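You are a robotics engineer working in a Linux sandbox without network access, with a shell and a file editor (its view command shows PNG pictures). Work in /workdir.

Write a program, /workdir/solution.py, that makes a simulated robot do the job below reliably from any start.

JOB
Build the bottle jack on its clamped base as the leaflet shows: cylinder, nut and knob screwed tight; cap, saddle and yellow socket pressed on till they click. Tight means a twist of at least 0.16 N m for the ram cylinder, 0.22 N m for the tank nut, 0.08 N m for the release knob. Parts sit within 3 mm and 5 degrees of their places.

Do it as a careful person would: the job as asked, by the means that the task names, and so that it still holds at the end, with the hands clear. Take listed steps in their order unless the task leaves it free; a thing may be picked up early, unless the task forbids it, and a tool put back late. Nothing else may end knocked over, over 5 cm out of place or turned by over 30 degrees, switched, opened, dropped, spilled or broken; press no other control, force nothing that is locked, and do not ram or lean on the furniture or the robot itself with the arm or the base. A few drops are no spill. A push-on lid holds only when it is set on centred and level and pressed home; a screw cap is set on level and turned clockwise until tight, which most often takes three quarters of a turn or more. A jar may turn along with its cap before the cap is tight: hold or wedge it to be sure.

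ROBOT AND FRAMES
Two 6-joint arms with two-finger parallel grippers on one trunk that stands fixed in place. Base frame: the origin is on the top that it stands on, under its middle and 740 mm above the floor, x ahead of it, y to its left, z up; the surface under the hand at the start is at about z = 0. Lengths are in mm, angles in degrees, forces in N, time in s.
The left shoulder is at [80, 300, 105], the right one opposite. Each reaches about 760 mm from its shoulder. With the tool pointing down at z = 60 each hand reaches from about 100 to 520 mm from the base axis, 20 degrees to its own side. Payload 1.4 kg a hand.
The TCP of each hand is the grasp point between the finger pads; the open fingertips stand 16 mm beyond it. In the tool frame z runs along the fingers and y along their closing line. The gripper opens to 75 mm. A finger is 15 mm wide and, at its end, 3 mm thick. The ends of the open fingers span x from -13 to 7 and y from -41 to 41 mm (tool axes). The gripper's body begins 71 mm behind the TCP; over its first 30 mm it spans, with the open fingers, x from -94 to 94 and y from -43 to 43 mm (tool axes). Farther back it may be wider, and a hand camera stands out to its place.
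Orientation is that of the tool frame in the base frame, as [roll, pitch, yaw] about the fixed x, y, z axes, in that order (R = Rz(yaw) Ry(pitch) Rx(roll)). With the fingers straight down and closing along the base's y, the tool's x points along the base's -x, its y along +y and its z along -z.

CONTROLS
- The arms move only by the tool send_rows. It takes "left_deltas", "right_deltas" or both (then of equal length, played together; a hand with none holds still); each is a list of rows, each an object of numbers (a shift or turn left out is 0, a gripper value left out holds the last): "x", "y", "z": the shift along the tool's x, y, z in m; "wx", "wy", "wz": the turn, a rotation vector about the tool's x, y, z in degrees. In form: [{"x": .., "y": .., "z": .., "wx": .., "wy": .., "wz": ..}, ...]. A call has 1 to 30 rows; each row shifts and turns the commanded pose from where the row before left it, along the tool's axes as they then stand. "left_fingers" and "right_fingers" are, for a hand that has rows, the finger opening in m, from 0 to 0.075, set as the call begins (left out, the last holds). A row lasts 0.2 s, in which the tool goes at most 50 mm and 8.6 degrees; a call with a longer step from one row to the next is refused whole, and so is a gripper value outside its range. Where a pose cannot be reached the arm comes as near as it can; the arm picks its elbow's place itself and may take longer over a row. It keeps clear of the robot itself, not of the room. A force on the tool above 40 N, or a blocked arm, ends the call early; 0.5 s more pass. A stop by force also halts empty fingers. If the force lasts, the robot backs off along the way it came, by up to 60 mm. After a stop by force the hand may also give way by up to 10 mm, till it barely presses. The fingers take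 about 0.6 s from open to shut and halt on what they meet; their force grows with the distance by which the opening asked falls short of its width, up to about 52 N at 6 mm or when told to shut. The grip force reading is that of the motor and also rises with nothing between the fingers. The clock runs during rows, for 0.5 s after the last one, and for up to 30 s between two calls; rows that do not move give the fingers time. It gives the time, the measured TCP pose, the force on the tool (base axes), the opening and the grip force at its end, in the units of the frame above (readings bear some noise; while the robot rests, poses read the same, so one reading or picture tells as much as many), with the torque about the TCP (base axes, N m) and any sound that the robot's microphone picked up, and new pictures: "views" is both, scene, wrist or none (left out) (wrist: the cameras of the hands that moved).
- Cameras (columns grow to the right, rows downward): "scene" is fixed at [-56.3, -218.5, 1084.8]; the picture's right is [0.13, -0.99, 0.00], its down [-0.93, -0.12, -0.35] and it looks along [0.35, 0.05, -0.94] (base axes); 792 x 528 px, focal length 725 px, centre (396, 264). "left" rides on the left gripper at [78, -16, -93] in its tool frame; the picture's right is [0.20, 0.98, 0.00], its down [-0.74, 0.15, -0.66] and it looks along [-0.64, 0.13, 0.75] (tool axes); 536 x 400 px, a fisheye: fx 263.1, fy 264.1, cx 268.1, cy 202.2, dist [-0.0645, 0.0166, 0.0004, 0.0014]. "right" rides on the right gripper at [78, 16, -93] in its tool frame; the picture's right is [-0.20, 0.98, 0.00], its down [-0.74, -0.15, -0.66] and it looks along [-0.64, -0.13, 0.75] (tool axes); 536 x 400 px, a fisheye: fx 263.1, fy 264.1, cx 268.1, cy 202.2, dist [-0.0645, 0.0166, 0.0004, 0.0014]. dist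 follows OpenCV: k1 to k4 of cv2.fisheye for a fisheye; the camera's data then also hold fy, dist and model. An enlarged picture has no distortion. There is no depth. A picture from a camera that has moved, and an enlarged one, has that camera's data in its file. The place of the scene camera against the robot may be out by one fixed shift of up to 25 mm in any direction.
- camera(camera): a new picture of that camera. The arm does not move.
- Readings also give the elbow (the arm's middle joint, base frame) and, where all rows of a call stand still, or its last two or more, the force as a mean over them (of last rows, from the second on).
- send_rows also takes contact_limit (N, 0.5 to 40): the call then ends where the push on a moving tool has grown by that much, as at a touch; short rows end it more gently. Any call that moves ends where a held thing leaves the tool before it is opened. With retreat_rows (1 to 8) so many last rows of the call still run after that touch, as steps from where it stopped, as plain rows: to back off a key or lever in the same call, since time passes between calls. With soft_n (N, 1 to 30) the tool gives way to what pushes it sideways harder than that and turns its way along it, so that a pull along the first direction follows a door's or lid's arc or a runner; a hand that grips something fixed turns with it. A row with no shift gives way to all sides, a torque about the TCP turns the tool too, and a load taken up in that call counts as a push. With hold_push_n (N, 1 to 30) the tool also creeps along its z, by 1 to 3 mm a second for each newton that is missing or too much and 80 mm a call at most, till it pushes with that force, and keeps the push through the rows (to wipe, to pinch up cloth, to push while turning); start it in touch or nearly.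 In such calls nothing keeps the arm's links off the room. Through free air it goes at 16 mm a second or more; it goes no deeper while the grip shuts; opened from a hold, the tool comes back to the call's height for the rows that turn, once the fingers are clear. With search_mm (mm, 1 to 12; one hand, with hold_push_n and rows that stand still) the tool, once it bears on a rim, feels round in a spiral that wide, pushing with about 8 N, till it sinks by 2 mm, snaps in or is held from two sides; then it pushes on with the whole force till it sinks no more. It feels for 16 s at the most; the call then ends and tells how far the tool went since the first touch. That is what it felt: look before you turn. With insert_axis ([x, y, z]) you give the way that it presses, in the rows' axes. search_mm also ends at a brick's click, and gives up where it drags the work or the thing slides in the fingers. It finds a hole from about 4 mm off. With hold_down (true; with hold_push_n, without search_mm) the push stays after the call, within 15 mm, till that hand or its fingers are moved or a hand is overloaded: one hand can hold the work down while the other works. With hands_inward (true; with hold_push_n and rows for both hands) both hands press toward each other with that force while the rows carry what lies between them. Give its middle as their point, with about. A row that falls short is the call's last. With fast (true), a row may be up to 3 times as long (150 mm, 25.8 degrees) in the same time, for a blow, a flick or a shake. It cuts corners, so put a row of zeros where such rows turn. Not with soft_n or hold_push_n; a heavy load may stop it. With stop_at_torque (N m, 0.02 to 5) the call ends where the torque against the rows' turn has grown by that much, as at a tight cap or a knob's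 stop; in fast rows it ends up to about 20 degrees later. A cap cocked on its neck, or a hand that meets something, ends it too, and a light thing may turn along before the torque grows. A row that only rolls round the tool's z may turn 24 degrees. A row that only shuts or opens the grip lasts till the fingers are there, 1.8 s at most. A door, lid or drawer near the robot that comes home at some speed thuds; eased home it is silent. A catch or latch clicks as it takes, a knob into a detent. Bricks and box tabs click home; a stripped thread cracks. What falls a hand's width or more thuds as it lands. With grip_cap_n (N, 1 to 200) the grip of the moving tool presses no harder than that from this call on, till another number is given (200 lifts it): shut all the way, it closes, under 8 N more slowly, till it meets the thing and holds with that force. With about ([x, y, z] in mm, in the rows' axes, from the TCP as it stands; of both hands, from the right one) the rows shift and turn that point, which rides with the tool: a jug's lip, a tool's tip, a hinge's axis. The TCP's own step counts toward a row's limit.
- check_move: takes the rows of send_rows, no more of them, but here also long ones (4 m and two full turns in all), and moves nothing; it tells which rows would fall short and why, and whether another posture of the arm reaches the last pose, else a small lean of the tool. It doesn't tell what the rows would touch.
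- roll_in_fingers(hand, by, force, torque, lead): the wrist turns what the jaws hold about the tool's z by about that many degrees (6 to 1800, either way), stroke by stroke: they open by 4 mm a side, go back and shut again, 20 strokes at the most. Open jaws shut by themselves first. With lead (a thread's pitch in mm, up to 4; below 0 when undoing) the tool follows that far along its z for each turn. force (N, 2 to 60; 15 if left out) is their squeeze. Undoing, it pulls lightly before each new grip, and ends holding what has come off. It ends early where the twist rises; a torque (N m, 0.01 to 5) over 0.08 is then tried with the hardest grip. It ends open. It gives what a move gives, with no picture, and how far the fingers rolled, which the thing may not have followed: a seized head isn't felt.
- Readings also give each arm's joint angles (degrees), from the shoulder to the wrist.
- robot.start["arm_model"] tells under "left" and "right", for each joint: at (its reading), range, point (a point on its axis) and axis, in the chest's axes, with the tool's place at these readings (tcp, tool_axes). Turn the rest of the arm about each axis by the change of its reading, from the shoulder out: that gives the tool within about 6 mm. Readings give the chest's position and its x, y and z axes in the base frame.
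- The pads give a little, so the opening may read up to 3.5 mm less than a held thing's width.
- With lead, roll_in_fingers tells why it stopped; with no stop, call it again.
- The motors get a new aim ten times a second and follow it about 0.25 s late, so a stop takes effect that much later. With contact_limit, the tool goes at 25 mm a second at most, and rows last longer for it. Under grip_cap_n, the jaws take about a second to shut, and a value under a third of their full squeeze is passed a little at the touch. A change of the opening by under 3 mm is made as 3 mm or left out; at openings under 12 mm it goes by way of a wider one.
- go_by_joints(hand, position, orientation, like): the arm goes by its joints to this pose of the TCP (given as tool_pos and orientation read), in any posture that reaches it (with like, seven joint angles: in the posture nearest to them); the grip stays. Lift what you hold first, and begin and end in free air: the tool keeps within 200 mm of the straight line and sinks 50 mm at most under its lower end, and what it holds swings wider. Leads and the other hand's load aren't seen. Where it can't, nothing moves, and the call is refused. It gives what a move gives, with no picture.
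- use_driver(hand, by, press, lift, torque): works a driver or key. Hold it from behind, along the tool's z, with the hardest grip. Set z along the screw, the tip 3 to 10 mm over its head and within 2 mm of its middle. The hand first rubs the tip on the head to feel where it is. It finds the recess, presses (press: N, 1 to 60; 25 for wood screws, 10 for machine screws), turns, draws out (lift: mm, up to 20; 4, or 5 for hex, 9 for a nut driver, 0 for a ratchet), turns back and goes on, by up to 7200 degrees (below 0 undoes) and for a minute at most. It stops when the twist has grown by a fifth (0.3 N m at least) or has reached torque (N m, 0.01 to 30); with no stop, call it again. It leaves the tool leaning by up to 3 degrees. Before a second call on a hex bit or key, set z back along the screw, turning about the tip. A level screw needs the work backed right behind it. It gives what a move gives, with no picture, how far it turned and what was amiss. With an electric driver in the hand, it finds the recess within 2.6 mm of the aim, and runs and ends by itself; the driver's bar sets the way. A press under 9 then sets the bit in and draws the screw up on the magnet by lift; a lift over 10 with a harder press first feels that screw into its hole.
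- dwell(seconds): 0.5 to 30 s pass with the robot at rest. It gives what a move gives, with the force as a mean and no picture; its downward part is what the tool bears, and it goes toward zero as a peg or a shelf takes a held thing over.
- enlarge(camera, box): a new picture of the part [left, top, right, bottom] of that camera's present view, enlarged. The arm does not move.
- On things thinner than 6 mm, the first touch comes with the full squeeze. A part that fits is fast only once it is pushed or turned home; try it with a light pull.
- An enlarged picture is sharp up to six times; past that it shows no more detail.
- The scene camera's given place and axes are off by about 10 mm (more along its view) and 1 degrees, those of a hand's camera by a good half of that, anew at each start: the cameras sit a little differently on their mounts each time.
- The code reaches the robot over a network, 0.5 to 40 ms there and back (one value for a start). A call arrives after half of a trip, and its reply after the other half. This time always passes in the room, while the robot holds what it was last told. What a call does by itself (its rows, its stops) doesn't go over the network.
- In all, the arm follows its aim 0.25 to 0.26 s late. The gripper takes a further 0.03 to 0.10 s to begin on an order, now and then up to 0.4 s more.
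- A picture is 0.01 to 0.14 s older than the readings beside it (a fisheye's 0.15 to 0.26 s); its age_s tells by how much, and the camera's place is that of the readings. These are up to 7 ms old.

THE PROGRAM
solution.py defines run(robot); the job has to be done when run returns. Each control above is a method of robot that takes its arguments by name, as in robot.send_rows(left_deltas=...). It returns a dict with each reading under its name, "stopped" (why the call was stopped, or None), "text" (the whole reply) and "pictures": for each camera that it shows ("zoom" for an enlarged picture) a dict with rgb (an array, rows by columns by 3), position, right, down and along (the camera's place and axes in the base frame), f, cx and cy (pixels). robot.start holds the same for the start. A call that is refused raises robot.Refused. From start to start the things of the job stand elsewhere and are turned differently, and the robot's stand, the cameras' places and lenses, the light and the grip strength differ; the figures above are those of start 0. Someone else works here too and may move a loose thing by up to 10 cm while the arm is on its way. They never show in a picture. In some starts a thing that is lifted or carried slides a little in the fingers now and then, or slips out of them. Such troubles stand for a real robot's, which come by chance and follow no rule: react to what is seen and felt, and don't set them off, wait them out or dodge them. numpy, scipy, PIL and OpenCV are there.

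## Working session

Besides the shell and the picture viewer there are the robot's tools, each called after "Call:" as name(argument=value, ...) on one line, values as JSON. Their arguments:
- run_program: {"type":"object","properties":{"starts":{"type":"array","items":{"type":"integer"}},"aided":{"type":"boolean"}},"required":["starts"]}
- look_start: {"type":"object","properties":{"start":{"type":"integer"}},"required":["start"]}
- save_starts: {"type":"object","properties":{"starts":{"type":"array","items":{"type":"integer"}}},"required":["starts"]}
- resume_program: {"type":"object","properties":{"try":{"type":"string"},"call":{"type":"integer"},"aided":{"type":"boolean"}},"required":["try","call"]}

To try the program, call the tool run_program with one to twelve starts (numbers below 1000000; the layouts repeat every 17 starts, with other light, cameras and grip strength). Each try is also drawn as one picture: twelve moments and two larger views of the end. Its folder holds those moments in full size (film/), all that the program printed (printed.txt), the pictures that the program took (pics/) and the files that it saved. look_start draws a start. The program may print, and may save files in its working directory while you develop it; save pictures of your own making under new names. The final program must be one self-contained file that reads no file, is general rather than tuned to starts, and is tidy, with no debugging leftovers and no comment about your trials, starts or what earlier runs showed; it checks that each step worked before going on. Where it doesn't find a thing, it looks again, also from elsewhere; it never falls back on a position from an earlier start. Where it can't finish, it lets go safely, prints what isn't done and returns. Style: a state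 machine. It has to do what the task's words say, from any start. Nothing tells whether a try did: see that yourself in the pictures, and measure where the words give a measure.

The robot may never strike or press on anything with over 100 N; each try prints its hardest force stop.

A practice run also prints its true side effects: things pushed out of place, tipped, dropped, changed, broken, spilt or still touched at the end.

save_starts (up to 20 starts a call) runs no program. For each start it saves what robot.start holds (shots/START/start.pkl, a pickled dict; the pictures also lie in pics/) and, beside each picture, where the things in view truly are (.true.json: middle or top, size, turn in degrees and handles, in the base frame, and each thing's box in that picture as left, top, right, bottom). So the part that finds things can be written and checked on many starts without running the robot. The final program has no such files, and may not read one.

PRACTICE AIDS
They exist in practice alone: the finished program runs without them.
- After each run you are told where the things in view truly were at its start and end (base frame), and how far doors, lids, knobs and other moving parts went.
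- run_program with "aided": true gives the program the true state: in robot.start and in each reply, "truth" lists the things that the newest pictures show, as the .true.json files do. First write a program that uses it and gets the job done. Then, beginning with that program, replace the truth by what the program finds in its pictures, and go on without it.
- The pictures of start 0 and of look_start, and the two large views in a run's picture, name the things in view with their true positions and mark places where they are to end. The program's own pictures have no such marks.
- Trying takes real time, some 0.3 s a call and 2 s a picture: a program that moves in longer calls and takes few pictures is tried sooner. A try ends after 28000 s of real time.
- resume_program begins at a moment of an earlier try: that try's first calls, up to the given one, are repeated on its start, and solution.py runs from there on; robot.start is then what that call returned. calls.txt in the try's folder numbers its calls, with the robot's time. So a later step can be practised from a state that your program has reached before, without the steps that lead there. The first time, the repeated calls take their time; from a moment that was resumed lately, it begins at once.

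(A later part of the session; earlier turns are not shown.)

```bash
cd /workdir; cat src/l_job.py; cat src/f_rig.py
```

```text
# ---------------------------------------------------------------------------
# The state machine. Each state does its step and names the next one; a step
# that does not work out raises a Setback, which leads to `recover`.
# ---------------------------------------------------------------------------

PATIENCE = 12      # setbacks or fresh starts for one part


@contextlib.contextmanager
def excused():
    """Report a setback and go on."""
    try:
        yield
    except Setback as why:
        print(why)


class Job:
    def __init__(self, robot):
        self.cell = Cell(robot)
        self.finder = Finder(self.cell)
        self.name, self.legs, self.seat, self.tight, self.failed = None, [], None, False, None
        self.setbacks, self.starts = collections.Counter(), collections.Counter()

    def run(self, state):
        while state is not None:
            log("STATE", state.__name__, self.name)  # dev
            try:
                state = state()
            except (Setback, np.linalg.LinAlgError) as why:
                print(f"{state.__name__}: {why}")
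                log("SETBACK", state.__name__, why)  # dev
                self.failed = self.failed if state == self.recover else state
                self.setbacks[self.name] += 1
                state = self.recover if self.setbacks[self.name] < PATIENCE else self.finish

    def park(self):
        for arm in self.cell.arms.values():
            arm.park()

    def wake(self):
        for arm in self.cell.arms.values():
            arm.rise(300)
        self.park()
        return self.find_jack

    def find_jack(self):
        if "jack" not in self.cell.things and not self.finder.search(380 * EX, 330, 10):
            raise Setback("the jack's base is not to be seen")
        self.cell.sight_jack("scene")
        return self.calibrate

    def calibrate(self):
        for arm in self.cell.arms.values():
            if not self.cell.calibrate(arm):
                raise Setback(f"the {arm.hand} hand's camera does not see the jack's base")
        return self.survey

    def survey(self):
        self.park()
        self.finder.search(self.cell.rig.jack()[:3, 3], 380, 14)
        self.cell.absent = set(self.cell.missing())
        return self.next_part

    def next_part(self):
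        self.name = next((name for name in PARTS if name not in self.cell.built), None)
        self.legs, self.tight, self.cell.clicked, self.cell.tried = [], False, False, []
        snapshot(self.cell, str(self.name))  # dev
        return self.locate if self.name else self.finish

    def from_seat(self, T):
        """How far a pose lies beside and above the seat of the part in hand."""
        x, y, z = apply(inv(self.cell.rig.jack()), T[:3, 3]) - PARTS[self.name].seat
        return math.hypot(x, y), z

    def locate(self):
        cell, name = self.cell, self.name
        self.starts[name] += 1
        if self.starts[name] > PATIENCE:
            return self.finish
        cell.absent.discard(name)
        self.finder.recheck(cell.shoot("scene", np.vstack([around(T[:3, 3], 90) for T in cell.things.values()])))
        return self.plan if not cell.missing() and self.finder.locate(name) else self.seek

    def seek(self):
        """Look for what has been moved or dropped: first near its last place, then all over."""
        cell, finder = self.cell, self.finder
        for name in cell.missing():
            if name in cell.missing() and name in finder.last_seen:
                finder.search(finder.last_seen[name][:3, 3] * (1, 1, 0), 140, 5)
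        if self.name in cell.missing():
            finder.search(cell.rig.jack()[:3, 3], 420, 10)
        for name in set(cell.missing()) - {self.name}:
            cell.things[name] = finder.last_seen[name]
        if self.name in cell.missing():
            self.setbacks[self.name] += 2
            finder.refuted.clear()
            raise Setback(f"the {self.name} is not to be seen")
        return self.locate

    def plan(self):
        self.legs, worth = plan_legs(self.cell, self.name, makeshift=False)
        if worth < -10:
            self.legs, _ = max((self.legs, worth), plan_legs(self.cell, self.name, makeshift=True), key=lambda plan: plan[1])
        if not self.legs:
            raise Setback(f"no hand can get at the {self.name}")
        self.cell.tried += [hold.tool() for hold in self.legs[0]]
        return self.take

    def take(self):
        cell, hold = self.cell, self.legs[0][0]
        take(cell, self.name, hold)
        self.tight = False
        self.finder.refuted.clear()
        if hold.sweep:
            self.seat = find_seat(cell, hold.arm.hand, self.name)
            return self.fasten
        lift(cell, hold.arm, hold.lift)
        return self.carry

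    def carry(self):
        hold = self.legs[0][1]
        if self.legs[1:]:
            set_down(self.cell, hold)
            return self.locate
        self.cell.clicked = False
        self.seat = set_on(self.cell, self.name, hold)
        return self.fasten

    def fasten(self):
        part, (taken, hold) = PARTS[self.name], self.legs[0]
        if part.pitch:
            screw(hold.arm, self.seat, hold.sweep, 0 if taken.sweep else 360 * part.stop / part.pitch - 180)
            self.tight = True
        elif part.clicks:
            click(self.cell, hold.arm, self.seat)
        let_go(self.cell, hold.arm)
        return self.check

    def check(self):
        """See that the part sits right. If it does not, or is not fastened yet, it is taken again."""
        cell, name, seen = self.cell, self.name, False
        fastened = self.tight if PARTS[name].pitch else cell.clicked or not PARTS[name].clicks
        for off in find_on_seat(cell, name, self.legs[0][1].arm.hand if self.legs else None):
            seen = True
            if not fastened:
                break
            if sits_right(name, off):
                cell.built.append(name)
                return self.next_part
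        self.starts[name] += 1
        if seen:
            return self.plan if self.starts[name] <= PATIENCE else self.finish
        self.finder.strike(name)
        return self.locate

    def recover(self):
        """Free the hands, whatever has happened, and take the step up again."""
        cell, name = self.cell, self.name
        cell.call("dwell", seconds=1)
        if name is None:
            return self.failed
        for arm in cell.arms.values():
            if arm.held and not arm.grips(name):
                self.finder.last_seen[name], self.finder.empty_holders[name] = arm.tool() @ arm.grip, 2
                arm.held, arm.load = None, 0.0
            elif arm.held and self.failed == self.fasten and PARTS[name].pitch:
                let_go(cell, arm)
            elif arm.held:
                beside, above = self.from_seat(arm.tool() @ arm.grip)
                if beside < 20 and above < PARTS[name].clear + 6:
                    lift(cell, arm, PARTS[name].clear + 6 - above)
                return self.carry if self.setbacks[name] % 2 else self.put_aside
            if arm.room() < 12:
                arm.jaws(max(arm.value("gripper_width"), jaw_opening(name, arm.width)))
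                arm.withdraw()
        last = cell.things.get(name, self.finder.last_seen.get(name))
        if last is not None and self.from_seat(last)[0] < 40:
            return self.check
        if self.failed == self.take and self.setbacks[name] % 2 == 0:
            self.finder.strike(name)
        return self.locate

    def put_aside(self):
        set_down(self.cell, plan_aside(self.cell, self.legs[0][1].arm))
        return self.review

    def review(self):
        """A part that will not go on may be held up by a loose one that has left its seat."""
        under = PARTS[self.name].over
        if not under or any(sits_right(under, off) for off in find_on_seat(self.cell, under)):
            return self.locate
        self.cell.built.remove(under)
        return self.next_part

    def finish(self):
        """Leave nothing in the hands, get them clear, and say what is left to do."""
        cell = self.cell
        for arm in cell.arms.values():
            with excused():
                if arm.held and self.from_seat(arm.tool() @ arm.grip)[0] > 20:
                    self.put_aside()
            with excused():
                if arm.held:
                    sink(arm, np.eye(4))
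            with excused():
                if arm.held:
                    let_go(cell, arm)
            with excused():
                arm.park()
        left = [name for name in PARTS if name not in cell.built]
        print("Not done: " + ", ".join(left) if left else "The jack is built.")


# ---------------------------------------------------------------------------
# Self-calibration: where the hands and cameras truly are, given the readings
# ---------------------------------------------------------------------------

LINK_MASSES = ((1, 1.47, 0.5), (2, 0.98, 0.5), (3, 0.47, 0.7), (4, 0.40, 0.8))
HAND_MASS = 0.7
FIRST_JOINT_PLAY = 0.11
JOINT_SCATTER = np.array([0.06, 0.035, 0.035, 0.05, 0.05, 0.05])


def gravity_torques(points, axes, tool, load):
    weights = [(k, mass, points[k] + (points[k + 1] - points[k]) * share) for k, mass, share in LINK_MASSES]
    weights += [(5, HAND_MASS, apply(tool, (-40, 0, -85))), (5, load, tool[:3, 3])]
    torques = np.zeros(6)
    for k, mass, place in weights:
        arm = place - points[:k + 1]
        torques[:k + 1] += 9.81e-3 * mass * (arm[:, 0] * axes[:k + 1, 1] - arm[:, 1] * axes[:k + 1, 0])
    return torques


def turn_columns(points, axes, at):
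    """The twist at a point for one degree about each of these axes."""
    return np.vstack([np.radians(np.cross(axes, at - points)).T, axes.T])


def twist_columns(R, origin, at):
    """The twist at a point for a unit twist along the axes R through an origin."""
    return np.hstack([np.vstack([R, np.zeros((3, 3))]), turn_columns(origin, R.T, at)])


def both(R):
    return np.kron(np.eye(2), R[:3, :3])


class Stance:
    """What is known of an arm at one moment, as read."""

    def __init__(self, hand, q, play=0.0, load=0.0):
        self.hand, self.q, self.play = hand, q, play
        self.torques = gravity_torques(*chain(hand, q), load)


class Rig:
    """Least-squares estimate of the jack's place and of the errors of arms and cameras.

    Each arm has joint offsets, a foot twist, joint flex and a camera twist, six numbers each.
    """

    FIRST = {"scene": 3, "left": 9, "right": 33}

    def __init__(self, mounts):
        self.mounts = mounts
        arm_mean = np.r_[0, 0.4, 0.4, 0, 0, 0, 0, 0, -1.5, 0, -1.0, 0, 0, 0.036, 0.03, 0.25, 0.8, 2.0, np.zeros(6)]
        arm_sigma = np.r_[1.5, 0.7, 0.8, 2.5, 1.2, 3.5, 1, 1.2, 1.5, 0.3, 0.5, 0.1,
                          0.01, 0.008, 0.025, 0.08, 0.15, 0.6, 5, 5, 5, 0.5, 0.5, 0.5]
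        self.mean = np.r_[350, 0, -90, np.zeros(6), arm_mean, arm_mean]
        self.sigma = np.r_[1000, 1000, 200, 18, 18, 18, 1, 1, 1, arm_sigma, arm_sigma]
        self.x, self.cov, self.sightings = self.mean.copy(), np.diag(self.sigma ** 2), []

    def errors(self, hand):
        return self.x[self.FIRST[hand]:][:24].reshape(4, 6)

    def jack(self):
        return pose((self.x[0], self.x[1], 0), rot(EZ * self.x[2]))

    def foot(self, hand):
        return twisted(pose(ARM_FOOT[hand]), self.errors(hand)[1]) @ pose(-ARM_FOOT[hand])

    def mount(self, hand):
        return twisted(self.mounts[hand], self.errors(hand)[3])

    def scene(self):
        return twisted(self.mounts["scene"], self.x[3:9])

    def true_joints(self, stance):
        offsets, _, flex, _ = self.errors(stance.hand)
        return stance.q + offsets + flex * stance.torques + np.r_[stance.play, np.zeros(5)]

    def tool(self, stance):
        return self.foot(stance.hand) @ forward(stance.hand, self.true_joints(stance))

    def camera(self, stance):
        return self.scene() if stance is None else self.tool(stance) @ self.mount(stance.hand)

    def joints(self, hand, T):
        """Joint readings that bring the tool to about these true poses."""
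        return joints_for(hand, inv(self.foot(hand)) @ T) - self.errors(hand)[0]

    def reading_for(self, hand, T, play, load):
        """The pose that the arm reads when its tool truly is at T."""
        wanted = joints_for(hand, inv(self.foot(hand)) @ T)
        q = wanted - self.errors(hand)[0]
        return forward(hand, q + wanted - self.true_joints(Stance(hand, q, play, load)))

    def camera_columns(self, stance, at):
        """How the estimate moves a point that rides with a camera, and that point's scatter."""
        J = np.zeros((6, len(self.x)))
        if stance is None:
            J[:, 3:9] = twist_columns(np.eye(3), self.scene()[:3, 3], at)
            return J, spreads(0.1, 0.1, 0.1, 0.02, 0.02, 0.02)
        points, axes, tool = chain(stance.hand, self.true_joints(stance))
        foot = self.foot(stance.hand)
        joints = turn_columns(apply(foot, points), axes @ foot[:3, :3].T, at)
        tool = foot @ tool
        J[:, self.FIRST[stance.hand]:][:, :24] = np.hstack([
            joints, twist_columns(np.eye(3), ARM_FOOT[stance.hand], at), joints * stance.torques,
            twist_columns(tool[:3, :3], (tool @ self.mount(stance.hand))[:3, 3], at)])
        return J, (joints * JOINT_SCATTER ** 2) @ joints.T + spreads(0.12, 0.12, 0.12, 0.03, 0.03, 0.03)

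    def expect_jack(self, stance):
        """The jack in a camera's frame, its dependence on the estimate, and its scatter."""
        jack, to_camera = self.jack(), inv(self.camera(stance))
        J, scatter = self.camera_columns(stance, jack[:3, 3])
        J[[0, 1, 5], [0, 1, 2]] = -1
        return to_camera @ jack, -both(to_camera) @ J, both(to_camera) @ scatter @ both(to_camera).T

    def expect_fingers(self, stance):
        """The tool in its own camera's frame, likewise."""
        mount, J = self.mount(stance.hand), np.zeros((6, len(self.x)))
        J[:, self.FIRST[stance.hand] + 18:][:, :6] = -both(inv(mount)) @ twist_columns(np.eye(3), mount[:3, 3], np.zeros(3))
        return inv(mount), J, spreads(0.1, 0.1, 0.3, 0.3, 0.3, 0.1)

    def expect_thing(self, stance, T):
        """A thing at T in a camera's frame, and the doubt that the camera's own place adds."""
        to_camera = inv(self.camera(stance))
        J, scatter = self.camera_columns(stance, T[:3, 3])
        return to_camera @ T, both(to_camera) @ (J @ self.cov @ J.T + scatter) @ both(to_camera).T

    def prior(self, expect, stance):
        T, J, scatter = expect(stance)
        return T, 2 * (J @ self.cov @ J.T + scatter)

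    def learn(self, expect, stance, fit):
        self.sightings.append({"expect": expect, "stance": stance, "fit": (fit.T, fit.info, fit.pull), "x": None})
        for _ in range(5):
            H, g = np.diag(self.sigma ** -2.0), self.mean / self.sigma ** 2
            for s in self.sightings:
                if s["x"] is None or np.abs(s["x"] - self.x).max() > 0.4:
                    (T, J, scatter), (seen, info, pull) = s["expect"](s["stance"]), s["fit"]
                    soften = np.linalg.inv(np.eye(6) + info @ scatter)
                    s.update(x=self.x, H=J.T @ soften @ info @ J,
                             g=J.T @ soften @ (info @ (twist_between(T, seen) + J @ self.x) + pull))
                H, g = H + s["H"], g + s["g"]
            before, self.cov = self.x, np.linalg.inv(H)
            self.x = self.cov @ g
            if np.abs(before - self.x).max() < 0.4:
                break
```

```bash
cd /workdir; cat src/c_pic.py; cat src/e_models.py
```

```text
# ---------------------------------------------------------------------------
# Pictures, and fitting a shape's edges to them
# ---------------------------------------------------------------------------

CELLS = 12      # silhouette cells to a shape's radius
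FAR = 4000.0
UNSEEN = np.float32(0.4)


def ramp(x, low, high):
    return np.clip((x - low) / (high - low), 0, 1)


class Picture:
    """An undistorted picture; points are given in its camera's frame."""

    def __init__(self, data, sharpest=math.inf):
        scale = max(0.5, min(1.0, math.ceil(8 * min(sharpest / data["f"], 1)) / 8))
        self.rgb = cv2.resize(np.ascontiguousarray(data["rgb"]), None, fx=scale, fy=scale, interpolation=cv2.INTER_AREA)
        self.f, self.centre = scale * data["f"], scale * np.array([data["cx"], data["cy"]]) - 0.5
        self.size = np.array(self.rgb.shape[1::-1])
        self.told = camera_pose(data)
        self.tone = cv2.GaussianBlur(np.sqrt(self.rgb.astype(np.float32) + 12) * 20, (0, 0), 0.8)
        self.maps = {}
        self.grain = max(0.25, float(np.median(np.linalg.norm(np.diff(self.tone[::4], axis=1), axis=2))))

    def project(self, X):
        return self.centre + self.f * X[..., :2] / np.maximum(X[..., 2:], 1.0)

    def ray(self, uv):
        xy = (np.asarray(uv, float) - self.centre) / self.f
        return unit(np.concatenate([xy, np.ones_like(xy[..., :1])], -1))

    def contains(self, uv, border=3):
        return ((uv >= border) & (uv <= self.size - 1 - border)).all(-1)

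    def colours(self):
        """How far each pixel shows each colour, from 0 to 1. Green is the table."""
        smooth = cv2.GaussianBlur(self.rgb.astype(np.float32), (0, 0), 0.8)
        (r, g, b), light = np.log(smooth + 6).transpose(2, 0, 1), smooth.mean(2)
        green = ramp(2 * g - r - b, 0.07, 0.15) * ramp(g - r, -0.02, 0.04) * ramp(light, 25, 45)
        table = green > 0.8
        if table.mean() > 0.1:
            light, r, b = light / np.median(light[table]), r + np.median((g - r)[table]) - 0.15, b + np.median((g - b)[table]) - 0.12
        else:
            light /= 110
        red, plain = ramp(r - g, 0.5, 0.75), ramp(r - b, 0.6, 0.4)
        tan = ramp(r - g, 0.03, 0.1) * ramp(r - b, 0.2, 0.32) * ramp(g - b, 1.3, 1.0) * (1 - red)
        return {"green": green, "any": 1 - green, "red": red, "yellow": ramp(g - b, 0.65, 0.95) * (1 - red), "tan": tan,
                "pale": np.maximum(tan, plain * (1 - green) * ramp(light, 0.9, 1.2)),
                "black": plain * np.maximum((1 - green) * ramp(light, 1.4, 1.15), ramp(light, 0.5, 0.35)),
                "steel": plain * np.maximum(1 - green, ramp(light, 0.8, 0.6)),
                "white": ramp(r - b, 0.36, 0.22) * ramp(light, 1.2, 1.45),
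                "blue": ramp(b - r, 0.6, 1.1), "dark": ramp(light, 0.5, 0.3)}

    def edge_normals(self, X, T):
        along = unit(self.project(X + 0.1 * T) - self.project(X))
        return along[..., ::-1] * (-1, 1)

    def edge_profiles(self, uv, normals, reach):
        """How clearly an edge runs across each normal, from -reach to reach pixels (0 to 1), and its slope."""
        steps = np.arange(-reach - 1, reach + 2)
        along = np.c_[normals[:, 1], -normals[:, 0]]
        lines = []
        for side in (-2.0, 0.0, 2.0):
            at = (uv[:, None] + steps[:, None] * normals[:, None] + side * along[:, None]).astype(np.float32)
            lines.append(cv2.remap(self.tone, at, None, cv2.INTER_LINEAR, borderMode=cv2.BORDER_REPLICATE))
        mean = sum(lines) / 3
        across = np.linalg.norm(mean[:, 2:] - mean[:, :-2], axis=2) / 2
        lengthwise = np.linalg.norm(lines[2] - lines[0], axis=2)[:, 1:-1] / 4
        return across ** 2 / (across ** 2 + 6 * lengthwise ** 2 + (1.6 * self.grain) ** 2), across

    def nearest_edges(self, uv, normals, spread):
        """Offset along each normal to the likeliest edge, and how clear that edge is."""
        reach = int(2.5 * spread + 2)
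        clear, slope = self.edge_profiles(uv, normals, reach)
        steps = np.arange(-reach + 1, reach)
        before, here, after = slope[:, :-2], slope[:, 1:-1], slope[:, 2:]
        worth = clear[:, 1:-1] * here ** 0.5 * np.exp(-0.5 * (steps / (spread + 0.7)) ** 2)
        worth *= (here >= before) & (here > after)
        i, k = np.arange(len(uv)), worth.argmax(1)
        bend = np.minimum(before[i, k] - 2 * here[i, k] + after[i, k], -1e-6)
        offset = steps[k] + np.clip(0.5 * (before[i, k] - after[i, k]) / bend, -0.5, 0.5)
        return offset, np.where(worth[i, k] > 0, clear[i, k + 1], 0.0)

    def direction_maps(self, shrink):
        """For each of twelve directions, a small map of how clearly an edge faces that way."""
        if shrink not in self.maps:
            w, h = self.size // shrink
            small = cv2.resize(self.tone[:h * shrink, :w * shrink], (w, h), interpolation=cv2.INTER_AREA)
            gx, gy = (cv2.Sobel(small, -1, *d, scale=0.125) for d in ((1, 0), (0, 1)))
            xx, xy, yy = (gx * gx).sum(2), (gx * gy).sum(2), (gy * gy).sum(2)
            energy = xx + yy + 2.5 ** 2 + self.grain ** 2
            maps = []
            for a in np.arange(12) * math.pi / 6:
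                facing = np.maximum((xx - yy) * math.cos(a) + 2 * xy * math.sin(a), 0) / energy
                m = (facing * facing / np.maximum((xx + yy) / energy, 1e-3)).astype(np.float32)
                maps.append(cv2.GaussianBlur(m, (0, 0), 0.7))
            busy = cv2.GaussianBlur(sum(maps) / 12, (0, 0), 2.5)
            self.maps[shrink] = np.array(maps) - 0.7 * busy
        return self.maps[shrink]

    @staticmethod
    def map_cells(uv, normals, shrink):
        """Direction, row and column of these samples in the direction maps."""
        cells = np.round((uv + 0.5) / shrink - 0.5).astype(int)
        facing = np.round(np.arctan2(normals[..., 1], normals[..., 0]) * 12 / math.pi).astype(int) % 12
        return facing, cells[..., 1], cells[..., 0]

    def shift_scores(self, uv, normals, shrink, reach):
        """Mean edge support of these samples for every shift within reach (in shrunk pixels)."""
        n = 2 * reach + 1
        maps, total = np.pad(self.direction_maps(shrink), ((0, 0), (n, n), (n, n))), np.zeros((n, n), np.float32)
        for k, v, u in zip(*self.map_cells(uv + shrink * (reach + 1), normals, shrink)):
            if 0 <= u <= maps.shape[2] - n and 0 <= v <= maps.shape[1] - n:
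                total += maps[k, v:v + n, u:u + n]
        return total / max(len(uv), 1)


def camera_pose(data):
    U, _, V = np.linalg.svd(np.column_stack([data["right"], data["down"], data["along"]]))
    return pose(data["position"], U @ V)


class Fit:
    """A shape's pose in a picture's camera frame, refined on the picture's edges.

    `guess` and `cov` are the prior. `hidden(X)` tells which points other things cover, and
    `alike(X)` which of them things of the same colour cover. `score` tells how well the edges
    agree, `tint` how much of the outline has the colour, `fill` that less how much of its fringe
    has it, and `share` how much is in view.
    """

    def __init__(self, picture, shape, guess, cov, hidden=None, colour=None, alike=None):
        self.picture, self.shape, self.guess = picture, shape, guess
        self.hidden, self.colour, self.alike = hidden, colour, alike
        self.prior = np.linalg.inv(cov)
        self.T, self.info, self.pull = guess, np.zeros((6, 6)), np.zeros(6)
        self.score, self.tint, self.fill, self.share = 0.0, 0.0, 0.0, 0.0
        self.middle = apply(guess, shape.middle)
        self.extent = picture.f * shape.radius / max(self.middle[2], 30)
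        self.shrink = int(np.clip(self.extent / 35, 1, 5))
        J = self.jacobian(np.array([self.middle] * 2), np.eye(2), guess)
        self.scatter = J @ cov @ J.T + 0.01 * np.eye(2)
        self.gain = cov @ J.T @ np.linalg.inv(self.scatter)

    def samples(self, T, covered=True):
        X, tangents = self.shape.visible_edges(inv(T)[:3, 3])
        X, tangents = apply(T, X), tangents @ T[:3, :3].T
        keep = (X[:, 2] > 15) & (np.abs((unit(X) * tangents).sum(1)) < 0.985)
        if covered:
            keep &= self.picture.contains(self.picture.project(X))
            if self.hidden and keep.any():
                keep[keep] = ~self.hidden(X[keep])
            self.share = float(keep.mean()) if len(keep) else 0.0
        return X[keep], self.picture.edge_normals(X[keep], tangents[keep])

    def jacobian(self, X, normals, T):
        if self.shape.glossy:
            X = apply(T, apply(inv(T), X) * EZ)
        g = np.c_[normals, -(normals * X[:, :2]).sum(1) / X[:, 2]] * (self.picture.f / X[:, 2:])
        return np.c_[g, np.radians(np.cross(X - T[:3, 3], g))]

    def solve(self, J, offsets, weights, T):
        info = (J.T * weights) @ J
        pull = (J.T * weights) @ offsets
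        return np.linalg.solve(info + self.prior, pull - self.prior @ twist_between(self.guess, T)), info, pull

    def refine(self, spreads=(4, 2.5, 1.5, 1, 0.8)):
        for spread in spreads:
            X, normals = self.samples(self.T)
            if len(X) < 12:
                self.score = 0.0
                return self
            offsets, clear = self.picture.nearest_edges(self.picture.project(X), normals, spread)
            J, left = self.jacobian(X, normals, self.T), offsets
            trust = 1 / (0.6 ** 2 + 0.07 ** 2 * len(X))
            for width in (1.5, 0.9, 0.6, 0.45):
                agree = clear / (1 + (left / (width * spread + 0.5)) ** 2) ** 2
                step, self.info, pull = self.solve(J, offsets, agree * trust, self.T)
                left = offsets - J @ step
            self.T, self.pull = twisted(self.T, step), pull - self.info @ step
            self.score = float(np.mean(clear * np.exp(-0.5 * (left / 1.3) ** 2)))
        return self

    def shifts(self, step, limit):
        """The grid of pixel shifts that the prior allows, and how unlikely each is."""
        cov = self.scatter + step ** 2 * np.eye(2)
        reach = int(min(3.2 * math.sqrt(cov.diagonal().max()) / step, limit))
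        shifts = step * np.stack(np.meshgrid(*[np.arange(-reach, reach + 1)] * 2), -1)
        return shifts, 0.008 * ((shifts @ np.linalg.inv(cov)) * shifts).sum(-1)

    def edge_starts(self, variants, count):
        """The likeliest poses, each with its score, found by sliding the edges of each variant over the picture."""
        (shifts, unlikely), found = self.shifts(self.shrink, 260 / self.shrink), []
        for T in variants:
            X, normals = self.samples(T, covered=len(shifts) < 30)
            if len(X) < 12:
                continue
            X, normals = X[::len(X) // 250 + 1], normals[::len(X) // 250 + 1]
            scores = self.picture.shift_scores(self.picture.project(X), normals, self.shrink, len(shifts) // 2) - unlikely
            peaks = np.argwhere(scores >= cv2.dilate(scores, np.ones((5, 5))))
            for v, u in peaks[np.argsort(-scores[tuple(peaks.T)])[:count]]:
                found.append((scores[v, u], twisted(T, self.gain @ shifts[v, u])))
        found.sort(key=lambda f: -f[0])
        return [(score, T) for score, T in found[:count] if score > 0.75 * found[0][0]]

    def window(self):
        """A coarse grid of sight lines around the guess, and how far each shows the thing's colour."""
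        picture, step = self.picture, self.extent / CELLS
        half = len(self.shifts(step, 3 * CELLS)[0]) // 2 + 18
        uv = picture.project(self.middle) + step * np.stack(np.meshgrid(*[np.arange(-half, half + 1)] * 2), -1)
        colour = cv2.blur(picture.colours[self.colour], (int(step / 2) | 1,) * 2)
        colour, rays = cv2.remap(colour, uv.astype(np.float32), None, cv2.INTER_LINEAR), picture.ray(uv)
        flat = rays.reshape(-1, 3)
        unseen = (self.hidden(flat * norm(self.middle)) | self.alike(flat * FAR)).reshape(colour.shape)
        return rays, np.where(unseen | ~picture.contains(uv, 0), UNSEEN, colour)

    def in_sight(self):
        """The share of the silhouette and its fringe whose colour can be judged."""
        return float((np.abs(self.stencil(self.T, self.window[0])) * (self.window[1] != UNSEEN)).sum() / 2)

    def stencil(self, T, rays):
        """Weights that average over the shape's silhouette, less the average over its fringe."""
        X, eye = apply(inv(T), FAR * rays.reshape(-1, 3)), inv(T)[:3, 3]
        inside = self.shape.hides(X, eye, 0, self.shape.plain).reshape(rays.shape[:2]).astype(np.float32)
        whole = self.shape.hides(X, eye, 0).reshape(inside.shape) if self.shape.plain else inside > 0
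        fringe = cv2.dilate(inside, cv2.getStructuringElement(cv2.MORPH_ELLIPSE, (5, 5))) * ~whole
        return inside / max(inside.sum(), 1) - fringe / max(fringe.sum(), 1)

    def table_within(self):
        """The share of the whole silhouette in which the bare table shows."""
        X = FAR * self.window[0].reshape(-1, 3)
        uv = self.picture.project(X[self.shape.hides(apply(inv(self.T), X), inv(self.T)[:3, 3], 0)])
        u, v = np.round(uv[self.picture.contains(uv)]).astype(int).T
        return float(self.picture.colours["green"][v, u].sum() / max(len(uv), 1))

    def ring_shown(self):
        """How clearly a rod's ring shows where it should, from -0.5 to 0.5; 0 if that place is out of sight."""
        facing = unit(inv(self.T)[:3, 3] * (1, 1, 0)) * self.shape.high[0]
        X = apply(self.T, facing + np.outer((3.5, 4.5, 5.5, 8, 9.5, 11), EZ))
        uv = self.picture.project(X)
        if not self.shape.ring or self.hidden(X).any() or not self.picture.contains(uv).all():
            return 0.0
        u, v = np.round(uv).astype(int).T
        ring, beside = self.picture.colours[self.shape.ring][v, u].reshape(2, -1).mean(1)
        return max(ring - beside, 0) - 0.5

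    def colour_starts(self, variants):
        """For each variant, how well and where its silhouette fits the colour best; the best first."""
        (rays, colour), found = self.window, []
        shifts, unlikely = self.shifts(self.extent / CELLS, 3 * CELLS)
        reach = len(shifts) // 2
        for T in variants:
            scores = cv2.matchTemplate(colour, self.stencil(T, rays[reach:-reach, reach:-reach]), cv2.TM_CCORR) - unlikely
            found.append((float(scores.max()), twisted(T, self.gain @ shifts.reshape(-1, 2)[scores.argmax()])))
        return sorted(found, key=lambda f: -f[0])

    def merit(self):
        if self.colour:
            weighed = self.stencil(self.T, self.window[0]) * self.window[1]
            self.tint, self.fill = float(weighed[weighed > 0].sum()), float(weighed.sum())
        if self.shape.plain:
            self.fill -= 2 * max(self.table_within() - 0.08, 0)
        off = twist_between(self.guess, self.T)
        return self.score * min(1.0, 0.6 + self.share) + 0.6 * self.fill + 0.3 * self.ring_shown() - 0.003 * off @ self.prior @ off

    def search(self, variants=None, count=3):
        """The best of the fits from several starts."""
        variants, shrink, fits = variants or [self.guess], self.shrink, []
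        starts = [T for _, T in self.edge_starts(variants, count)] + variants[:count > 1]
        if self.colour:
            starts += [T for score, T in self.colour_starts(variants)[:1] if score > 0.4]
        for self.T in starts:
            self.refine([2.0 * shrink, 1.3 * shrink, 0.8 * shrink + 0.5, 0.4 * shrink + 0.6])
            fits.append((self.merit(), self.T))
        if fits:
            self.T = max(fits, key=lambda fit: fit[0])[1]
            self.refine((1.5, 1, 0.8)).merit()
        return self

    def good(self):
        coloured = self.colour in (None, "steel", "white") or self.tint > 0.15
        return coloured and self.share > 0.15 and self.score > (0.3 if self.fill > 0.7 else 0.42)


def spreads(*sigmas):
    return np.diag(np.square(np.array(sigmas, float)))


# ---------------------------------------------------------------------------
# The things of the job. A part's origin is the middle of its foot, z is its
# axis. The jack's origin is on the table under the ram, x toward the pump.
# ---------------------------------------------------------------------------

Z_TO_X = np.array([[0, 0, 1.0], [1, 0, 0], [0, 1, 0]])
Z_TO_Y = rot(EX * -90)


def jack_shape():
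    arc = 5.73 * np.array([(math.cos(a), math.sin(a)) for a in np.linspace(0, math.pi, 7)])
    solids = [
        prism(rounded(-41.6, 113.6, -57.6, 49.6, 13.5), 2.3, 16.6, smooth=True),
        Hull(prism(rounded(-40, 112, -56, 48, 12), 10, 18).corners),
        Round(18.2, 26.6, 24.25, bore=16.43),
        Round(18.2, 33.75, 9.8, bore=4.12, at=(50, -40)),
        Round(18.2, 23.9, 10, at=(50, 34)),
        Round(23.9, 30.65, 5.71, at=(50, 34)),
        Round(30.65, 32, 5.71, 4.34, at=(50, 34)),
        Round(18.2, 59.7, 10.94, bore=6.06, at=(92, -2)),
        prism(np.vstack([arc + (0, 78.35), (0, 23.8) - arc]), -2.8, 2.8, smooth=True, frame=pose((92, 28, 0), Z_TO_X)),
    ]
    for x, heel in ((-52, -67), (124, 139)):
        solids += [prism(hexagon(12.93, (x, -34), 30), 25.25, 30.4), box(x - 19.3, x + 19.3, -43.3, -24.6, 18.2, 25),
                   Hull(box(heel - 4, heel + 4, -43, -25, 0, 18).corners)]
    return Shape(*solids)


@functools.lru_cache(maxsize=32)
def hand_shape(opening):
    """The fingers and the gripper's body in the tool frame."""
    solids = [Hull(box(-94, 5, -43, 43, -83, -60).corners), Hull(box(-73, -15, -29, 29, -200, -83).corners)]
    knee = [(6, 0.57, -11.75), (-30.4, 0.59, -11.75), (6, 7.7, -11.75), (-30.4, 7.7, -11.75)]
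    tip = [(5.7, 0, 16), (-5.8, 0, 16), (5.7, 2.9, 16), (-5.8, 2.9, 16)]
    root = [(6.2, 0, -40), (-64, 0, -40), (6.2, 19.26, -40), (-64, 19.26, -40)]
    heel = [(x, y, z) for x in (6, -93) for y in (0, 24) for z in (-50, -65)]
    for side in (1, -1):
        for corners, lines in ((knee + tip, [(1, 5), (2, 6), (3, 7), (4, 5), (4, 6), (6, 7)]),
                               (knee + root, [(2, 6)]), (root + heel, [])):
            solids.append(Hull((np.array(corners) + (0, opening / 2, 0)) * (1, side, 1), lines))
    return Shape(*solids)


def mouth(r, z, at):
    """The rim of a hole in a top face."""
    return Round(z - 0.01, z, r, at=at)


SHAPES = {
    "jack": jack_shape(),
    "knob": Shape(Round(0.5, 11.5, 3.97), Round(11.5, 14.55, 7.05), Round(14.55, 22.25, 4.5),
                  Round(22.25, 32, 11.85), Round(32, 33, 11.85, 11.05), plain=3),
    "cap": Shape(Round(0, 7.8, 9, bore=6), Round(7.8, 13.46, 9), Round(13.46, 15, 9, 7.5)),
    "seal": Shape(Round(0.2, 3.25, 29, bore=24.9)),
    "cylinder": Shape(Round(0, 7.6, 16, bore=12.47), Round(7.6, 102.2, 16, bore=12.47),
                      Round(102.2, 111.2, 16, bore=12.47), Round(111.2, 112, 16, 15.5, bore=12.47)),
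    "ram": Shape(Round(0, 1.2, 10.9, 12), Round(1.2, 7, 12), Round(7, 132.8, 12), Round(132.8, 134, 12, 10.9),
                 Round(134, 140.8, 6.95), Round(140.8, 142, 6.95, 5.75), glossy=True, ring="blue"),
    "tank": Shape(Round(0.15, 99.85, 28, bore=24.92)),
    "nut": Shape(Round(0.3, 9.6, 28, bore=16.4), prism(hexagon(43.5), 9.6, 22.7, bore=12.87)),
    "saddle": Shape(Round(0, 7.85, 15, bore=7.3), Round(7.85, 15, 15)),
    "plunger": Shape(Round(0, 1.5, 4.5, 5.95), Round(1.5, 6.5, 5.95), Round(6.5, 58.5, 5.95),
                     Round(58.5, 60, 5.95, 4.5), glossy=True, ring="dark"),
    "socket": Shape(Round(-32, 32, 9.55, bore=7.5, frame=pose((0, 0, 22.3), Z_TO_Y)), box(-9.1, -6.4, -14, 31.9, 0, 9.9),
                    box(6.4, 9.1, -14, 31.9, 0, 9.9), box(-9.1, 9.1, -14, 31.9, 9.9, 13.1)),
    "rack": Shape(box(-32, 32, -93, 93, 0, 26), mouth(7, 26, (0, -65)), mouth(13, 26, (0, -7)), mouth(16.8, 26, (0, 59))),
    "rest": Shape(box(-40, 40, -36, 36, 0, 4), box(-40, 40, -16, -8, 4, 12), box(-40, 40, 8, 16, 4, 12)),
    "stand": Shape(box(-45, 45, -32, 32, 0, 6), box(-45, -5, -32, 32, 6, 22), box(14, 38, -32, 32, 6, 12),
                   mouth(4.4, 22, (-25, 0))),
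    "leaflet": Shape(Hull([(-210, -94, 6), (210, -94, 6), (210, 56, 264), (-210, 56, 264), (-210, 100, 0), (210, 100, 0),
                           (-210, -94, 0), (210, -94, 0)], [(0, 1), (1, 2), (2, 3), (3, 0)])),
}
COLOURS = {"jack": "red", "leaflet": "any", "rack": "tan", "rest": "pale", "stand": "tan", "ram": "steel",
           "plunger": "steel", "seal": "white", "tank": "red", "socket": "yellow", "nut": "black",
           "cylinder": "steel", "saddle": "black", "cap": "black", "knob": "tan"}
TILTS = {"knob": (68, 180), "cap": (90, 180), "cylinder": (90,), "ram": (90,), "tank": (90,), "nut": (115, 180),
         "saddle": (90, 180), "plunger": (90,), "socket": (90, -90)}
# Tilts at which a part can be put down, and those at which it then comes to rest.
SETTLES = {"knob": {100: 68}, "cap": {20: 0, 105: 90}, "saddle": {25: 0, 102: 90}, "nut": {32: 0, 95: 115},
           "socket": {14: 0, -14: 0}}
BLIND_BORES = {"cap": 6.0, "saddle": 7.3}
EITHER_WAY = ("seal", "tank")
HOLDERS = {"ram": ("rack", (0, -7, 6)), "plunger": ("rack", (0, -65, 6)), "seal": ("rest", (0, 0, 12))}


def laid(name, tilt, turn):
    """A thing's pose on the table, with its middle over the origin."""
    shape, R = SHAPES[name], rot(EZ * turn) @ rot(EY * tilt) @ rot(EZ * 30 * (name == "nut"))
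    low = (shape.rows[shape.rows[:, 6] == 0, :3] @ R[2]).min() if tilt else 0.0
    return pose(-R @ shape.middle * (1, 1, 0) - low * EZ, R)


@functools.lru_cache(maxsize=None)
def rest_poses(name):
    """The ways in which a thing can stand or lie on the table; the upright ones first."""
    alike = {"jack": 360, "stand": 360, "socket": 360, "rack": 360, "rest": 180, "nut": 60}.get(name, 1)
    return [laid(name, tilt, turn) for tilt in (0, *TILTS.get(name, ()))
            for turn in range(0, 360 if tilt % 180 else alike, 12)]
```

```bash
cd /workdir; cat w/off.py; cat w/exp7.py; ls runs | tail -30; ls runs/035_start170 | head -30; grep -n "fingers\|^jack" runs/035_start170/log.txt | head -50
```

```text
from lib import *
import json
def load_state(run,tag):
    d=pickle.load(open(glob.glob(f'/workdir/runs/{run}*/state_{tag}.pkl')[0],'rb'))
    recs={};f=open(glob.glob(f'/workdir/runs/{run}*/rec.pkl')[0],'rb')
    try:
        while 1: r=pickle.load(f);recs[r[0]]=r
    except EOFError: pass
    return d,recs
def make_cell(d,recs,call):
    reply={'pictures':d['lenses'],'text':''}
    last={}
    for h in HANDS:
        r=[v for k,v in recs.items() if k<=call and v[1]==h][-1];last[h]=r
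        reply[h+'_tool_pos']=r[3][:3,3];reply[h+'_orientation']=Rotation.from_matrix(r[3][:3,:3]).as_euler('xyz',degrees=True);reply[h+'_gripper_width']=75
    class R: start=reply
    c=Cell(R);r=c.rig;r.mounts,r.x,r.mean,r.cov=d['mounts'],d['x'],d['mean'],d['cov'];c.things,c.built=dict(d['things']),d['built']
    for e,st,f in d['s']:
        s=None
        if st: s=Stance(st['hand'],st['q']);s.__dict__.update(st)
        r.sightings.append(dict(expect=getattr(r,e),stance=s,fit=f,x=None))
    for h,a in c.arms.items():
        a.aim,a.load,a.held=last[h][2],last[h][6],last[h][7]
    return c
def pics_by_call(run):
    d=glob.glob(f'/workdir/runs/{run}*')[0]
    calls=[int(l.split()[0]) for l in open(d+'/calls.txt') if 'enlarge' in l]
    return dict(zip(calls,sorted(glob.glob(d+'/pics/*_zoom.png'),key=lambda f:int(os.path.basename(f).split('_')[0]))))
def load_pic(f,c=None,hand=None,sharpest=math.inf):
    j=json.load(open(f[:-3]+'json'));j['rgb']=cv2.imread(f)[:,:,::-1];p=Picture(j,sharpest)
    if c:
        p.camera,p.stance=hand,c.stance(hand)
        p.robot=np.vstack([MAST]+[link_spheres(h,a.q)[0,:12] if h==hand else a.body() for h,a in c.arms.items()])
    return p
def why_tight(c,a,T):
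    names=list(c.obstacles());T=np.array(T);print('margin',a.margin(T),'unknown',c.unknown_height())
    g0=a.clearance(T,a.spheres(),names);print('self',g0)
    for n in names:
        g=a.clearance(T,a.spheres(),[m for m in names if m!=n])
        if ((g<g0-.01)&(g<30)).any(): print(n,g)
def run(robot):
    robot=Spy(robot)
    try:
        if RESUME:
            c=restore(robot,RESUME);job=Job(robot);job.cell=job.finder.cell=c;job.run(job.next_part)
        else:
            job=Job(robot);job.run(job.wake)
        log('END',job.cell.built)
    except Exception:
        import traceback;log(traceback.format_exc());print('CRASH')
032_start149
032_start150
032_start151
032_start152
032_start153
033_start148
034_start154
034_start155
034_start156
034_start157
034_start158
034_start159
034_start160
034_start161
034_start162
034_start163
034_start164
034_start165
035_start166
035_start167
035_start168
035_start169
035_start170
035_start171
035_start172
035_start173
035_start174
035_start175
035_start176
035_start177
calls.txt
film
film.png
log.txt
ov
pics
printed.txt
rec.pkl
solution.py
13:[9|16|2]    > l 3 cap=200 fingers=0.025 20.1 [-62.6 -85.6 218.8] tilt [32.  14.3] F [0.2 0.5 0.3] L [-0.7 -0.2  0.1] Tz 0.0 w 24.8 0.0
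14:[10|18|2] fingers left 24.8 0.81 [-0.25  0.88 -4.64 -0.41  0.4   0.24]
18:[14|23|3]    > l 3 cap=200 fingers=0.075 30.8 [  -6.  -141.1  212.7] tilt [ 3.5 40.9] F [ 0.2 -0.4  0.7] L [0.1 0.1 0.1] Tz 0.01 w 75.0 0.2
19:[15|25|3] fingers left 75.0 0.94 [-0.08  0.44 -1.04 -0.27  0.01  0.19]
30:[26|43|4]    > r 3 cap=200 fingers=0.025 65.9 [137.2   0.7 234.4] tilt [-33.6  -0. ] F [-0.9 -0.5 -0.4] L [0.1 0.6 1.1] Tz 0.02 w 25.2 0.1
31:[27|45|4] fingers right 25.2 0.58 [-5.05  3.15 -8.68 -0.83 -5.84  1.1 ]
35:[31|51|4]    > r 3 cap=200 fingers=0.075 75.6 [  87.8 -159.5  201.3] tilt [-0.9 39.1] F [-0.2  0.4  0.6] L [ 0.3 -0.6 -0.2] Tz 0.01 w 75.0 0.2
36:[32|52|4] fingers right 75.0 0.46 [ 0.72  0.08 -6.6  -2.06  0.61 -0.45]
39:[35|55|4]    > r 3 cap=200 fingers=0.075 80.0 [ 217.6 -156.1  239.3] tilt [-25.7  38. ] F [ 0.  -0.   0.8] L [ 0.5 -0.9  0.4] Tz 0.05 w 75.0 0.1
40:[36|57|5] fingers right 75.0 0.23 [ 0.08 -0.03 -2.56 -0.08 -0.28  0.04]
43:[39|61|5]    > r 3 cap=200 fingers=0.075 84.1 [ 111.6 -182.8  275.5] tilt [-14.4  42.5] F [ 0.3 -0.6 -0.8] L [-0.9 -0.6  1. ] Tz -0.01 w 75.0 0.1
44:[40|62|5] fingers right 75.0 0.27 [ 0.81  0.17 -4.34 -0.28  1.67 -0.33]
47:[43|65|5]    > r 3 cap=200 fingers=0.075 88.1 [ 217.6 -155.7  239.7] tilt [-25.4  38.2] F [-0.3  0.5  0.9] L [ 0.2 -0.8  0.1] Tz 0.05 w 75.0 0.1
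48:[44|66|5] fingers right 75.0 0.34 [ 0.73  0.09 -6.11 -1.82  0.5  -0.38]
51:[47|70|6]    > r 3 cap=200 fingers=0.075 91.8 [  75.1 -140.5  217.2] tilt [-4.7 41.6] F [ 0.4 -1.5 -0.8] L [-0.4  0.8  0.4] Tz 0.03 w 75.0 0.2
52:[48|70|6] fingers right 75.0 0.37 [ 0.85 -0.07 -4.84 -1.39  1.78 -0.62]
55:[51|74|6]    > r 3 cap=200 fingers=0.075 95.6 [ 110.1 -184.   276.3] tilt [-14.6  42.3] F [0.2 0.6 0.6] L [-0.6 -1.3  0.4] Tz 0.04 w 75.0 0.0
56:[52|75|6] fingers right 75.0 0.32 [ 0.82  0.15 -4.53 -0.31  1.99 -0.51]
59:[55|79|6]    > r 3 cap=200 fingers=0.075 99.6 [ 219.1 -155.9  240.9] tilt [-25.6  38.3] F [-0.   0.3  1.4] L [ 0.3  0.4 -0.4] Tz 0.01 w 75.0 0.2
60:[56|81|7] fingers right 75.0 0.3 [ 0.74  0.03 -4.85 -0.68  1.82 -0.4 ]
63:[59|85|7]    > r 3 cap=200 fingers=0.075 103.3 [124.5 -98.5 227.8] tilt [-15.4  33. ] F [-0.6 -0.4 -0.7] L [0.5 1.2 0.8] Tz -0.07 w 75.0 0.1
64:[60|87|7] fingers right 75.0 0.3 [ 0.81  0.15 -4.5  -0.33  1.72 -0.43]
67:[63|92|7]    > r 3 cap=200 fingers=0.075 106.6 [ 159.1 -117.4  294.5] tilt [-15.5  32.9] F [ 0.8 -0.  -0.7] L [-1.  -0.7  1.5] Tz 0.0 w 75.0 0.2
68:[64|93|7] fingers right 75.0 0.23 [ 0.81  0.13 -4.14  0.    1.46 -0.28]
71:[67|97|7]    > r 3 cap=200 fingers=0.075 110.4 [  63.4 -128.1  230.3] tilt [ 2.4 36.2] F [ 0.3 -0.6  0.2] L [-0.   0.8 -1.1] Tz -0.02 w 75.0 0.1
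72:[68|98|8] fingers right 75.0 0.34 [ 0.85  0.12 -4.6  -0.47  1.8  -0.48]
75:[71|102|8]    > r 3 cap=200 fingers=0.075 114.2 [ 218.2 -156.3  239.6] tilt [-25.9  38. ] F [0.5 0.3 0.7] L [ 0.9 -0.7  0.1] Tz 0.07 w 75.0 0.1
76:[72|103|8] fingers right 75.0 0.27 [ 0.8   0.17 -4.28 -0.23  1.8  -0.34]
84:[77|109|8]    > l 3 cap=200 fingers=0.025 127.9 [-119.3 -183.3  234. ] tilt [37.2 24.1] F [0.3 1.  0.7] L [-0.2  0.7 -0.3] Tz 0.01 w 25.4 0.1
85:[78|110|8] fingers left 25.4 0.87 [ 0.03 -0.14  0.44 -0.05  0.09 -0.  ]
89:[82|115|9]    > l 3 cap=200 fingers=0.075 137.2 [ 17.2 -11.4 193.2] tilt [ 2.9 10.3] F [ 1.3 -0.9  1.2] L [0.1 0.4 0.3] Tz -0.01 w 74.9 0.1
90:[83|116|9] fingers left 74.9 0.91 [-0.04  0.28 -0.48 -0.04  0.02  0.04]
102:[95|135|10]    > r 3 cap=200 fingers=0.025 168.7 [ 100.3 -142.   211.2] tilt [-3.6 31.3] F [-0.3 -1.4 -0.9] L [-0.8  0.8 -0.6] Tz -0.02 w 25.0 0.0
103:[96|136|10] fingers right 25.0 0.57 [ 0.1   0.15  0.08 -0.02 -2.07  0.16]
106:[99|139|10]    > r 3 cap=200 fingers=0.075 173.0 [ 167.6 -224.4  216.3] tilt [-15.3  33.1] F [-0.1  0.8  0.6] L [-0.6 -0.5 -0.1] Tz -0.01 w 75.0 0.1
107:[100|140|10] fingers right 75.0 0.3 [-0.21 -0.11 -1.12 -0.52 -0.61  0.18]
110:[103|143|10]    > r 3 cap=200 fingers=0.075 175.8 [ 168.5 -224.4  216.5] tilt [-15.2  33.2] F [ 0.9 -0.4 -0.2] L [-0.1 -0.1 -0.2] Tz 0.02 w 75.0 0.0
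111:[104|145|10] fingers right 75.0 0.29 [ 0.57 -0.1  -4.86 -1.06  0.62  0.23]
114:[107|148|11]    > r 3 cap=200 fingers=0.075 178.5 [ 168.5 -224.5  216. ] tilt [-15.1  33.1] F [0.6 0.2 0.4] L [-0.3  0.   0.1] Tz -0.01 w 75.0 0.0
115:[108|149|11] fingers right 75.0 0.28 [ 0.58 -0.13 -4.93 -1.2   0.58 -0.01]
118:[111|154|11]    > r 3 cap=200 fingers=0.075 184.7 [ 49.  -57.6 188.6] tilt [-4.2 26.2] F [-0.5 -1.  -0.4] L [ 0.7 -0.6 -0.1] Tz -0.01 w 75.0 0.0
119:[112|155|11] fingers right 75.0 0.14 [ 0.13 -0.2  -1.01 -0.32  0.36 -0.02]
122:[115|160|11]    > r 3 cap=200 fingers=0.075 190.9 [ 167.5 -223.8  215.9] tilt [-14.9  33.1] F [0.7 0.4 0.6] L [-0.3 -1.   0.2] Tz 0.03 w 75.0 0.1
123:[116|161|11] fingers right 75.0 0.29 [ 0.52 -0.14 -4.82 -1.25  0.75  0.25]
126:[119|165|12]    > r 3 cap=200 fingers=0.075 196.0 [ 212.8 -143.   253.9] tilt [-20.3  34. ] F [-0.5  0.5  0.3] L [-0.1  0.3  0.2] Tz 0.0 w 75.0 0.1
127:[120|167|12] fingers right 75.0 0.36 [ 0.07 -0.11 -2.31 -0.54 -0.37 -0.01]
130:[123|172|12]    > r 3 cap=200 fingers=0.075 200.8 [ 113.  -184.6  276.3] tilt [-15.1  42.3] F [ 0.6 -0.5 -0.9] L [-0.3 -0.3  0.4] Tz -0.03 w 75.0 0.1
131:[124|174|12] fingers right 75.0 0.13 [ 0.24 -0.25 -0.63  0.27  0.9  -0.04]
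134:[127|179|12]    > r 3 cap=200 fingers=0.075 204.7 [ 43.1 -88.9 252.6] tilt [ 0.8 31. ] F [-0.3 -0.3 -0. ] L [ 0.5  0.9 -1.4] Tz 0.03 w 75.0 0.1
135:[128|181|13] fingers right 75.0 0.15 [ 0.04 -0.08 -0.26  0.01  0.26  0.03]
```

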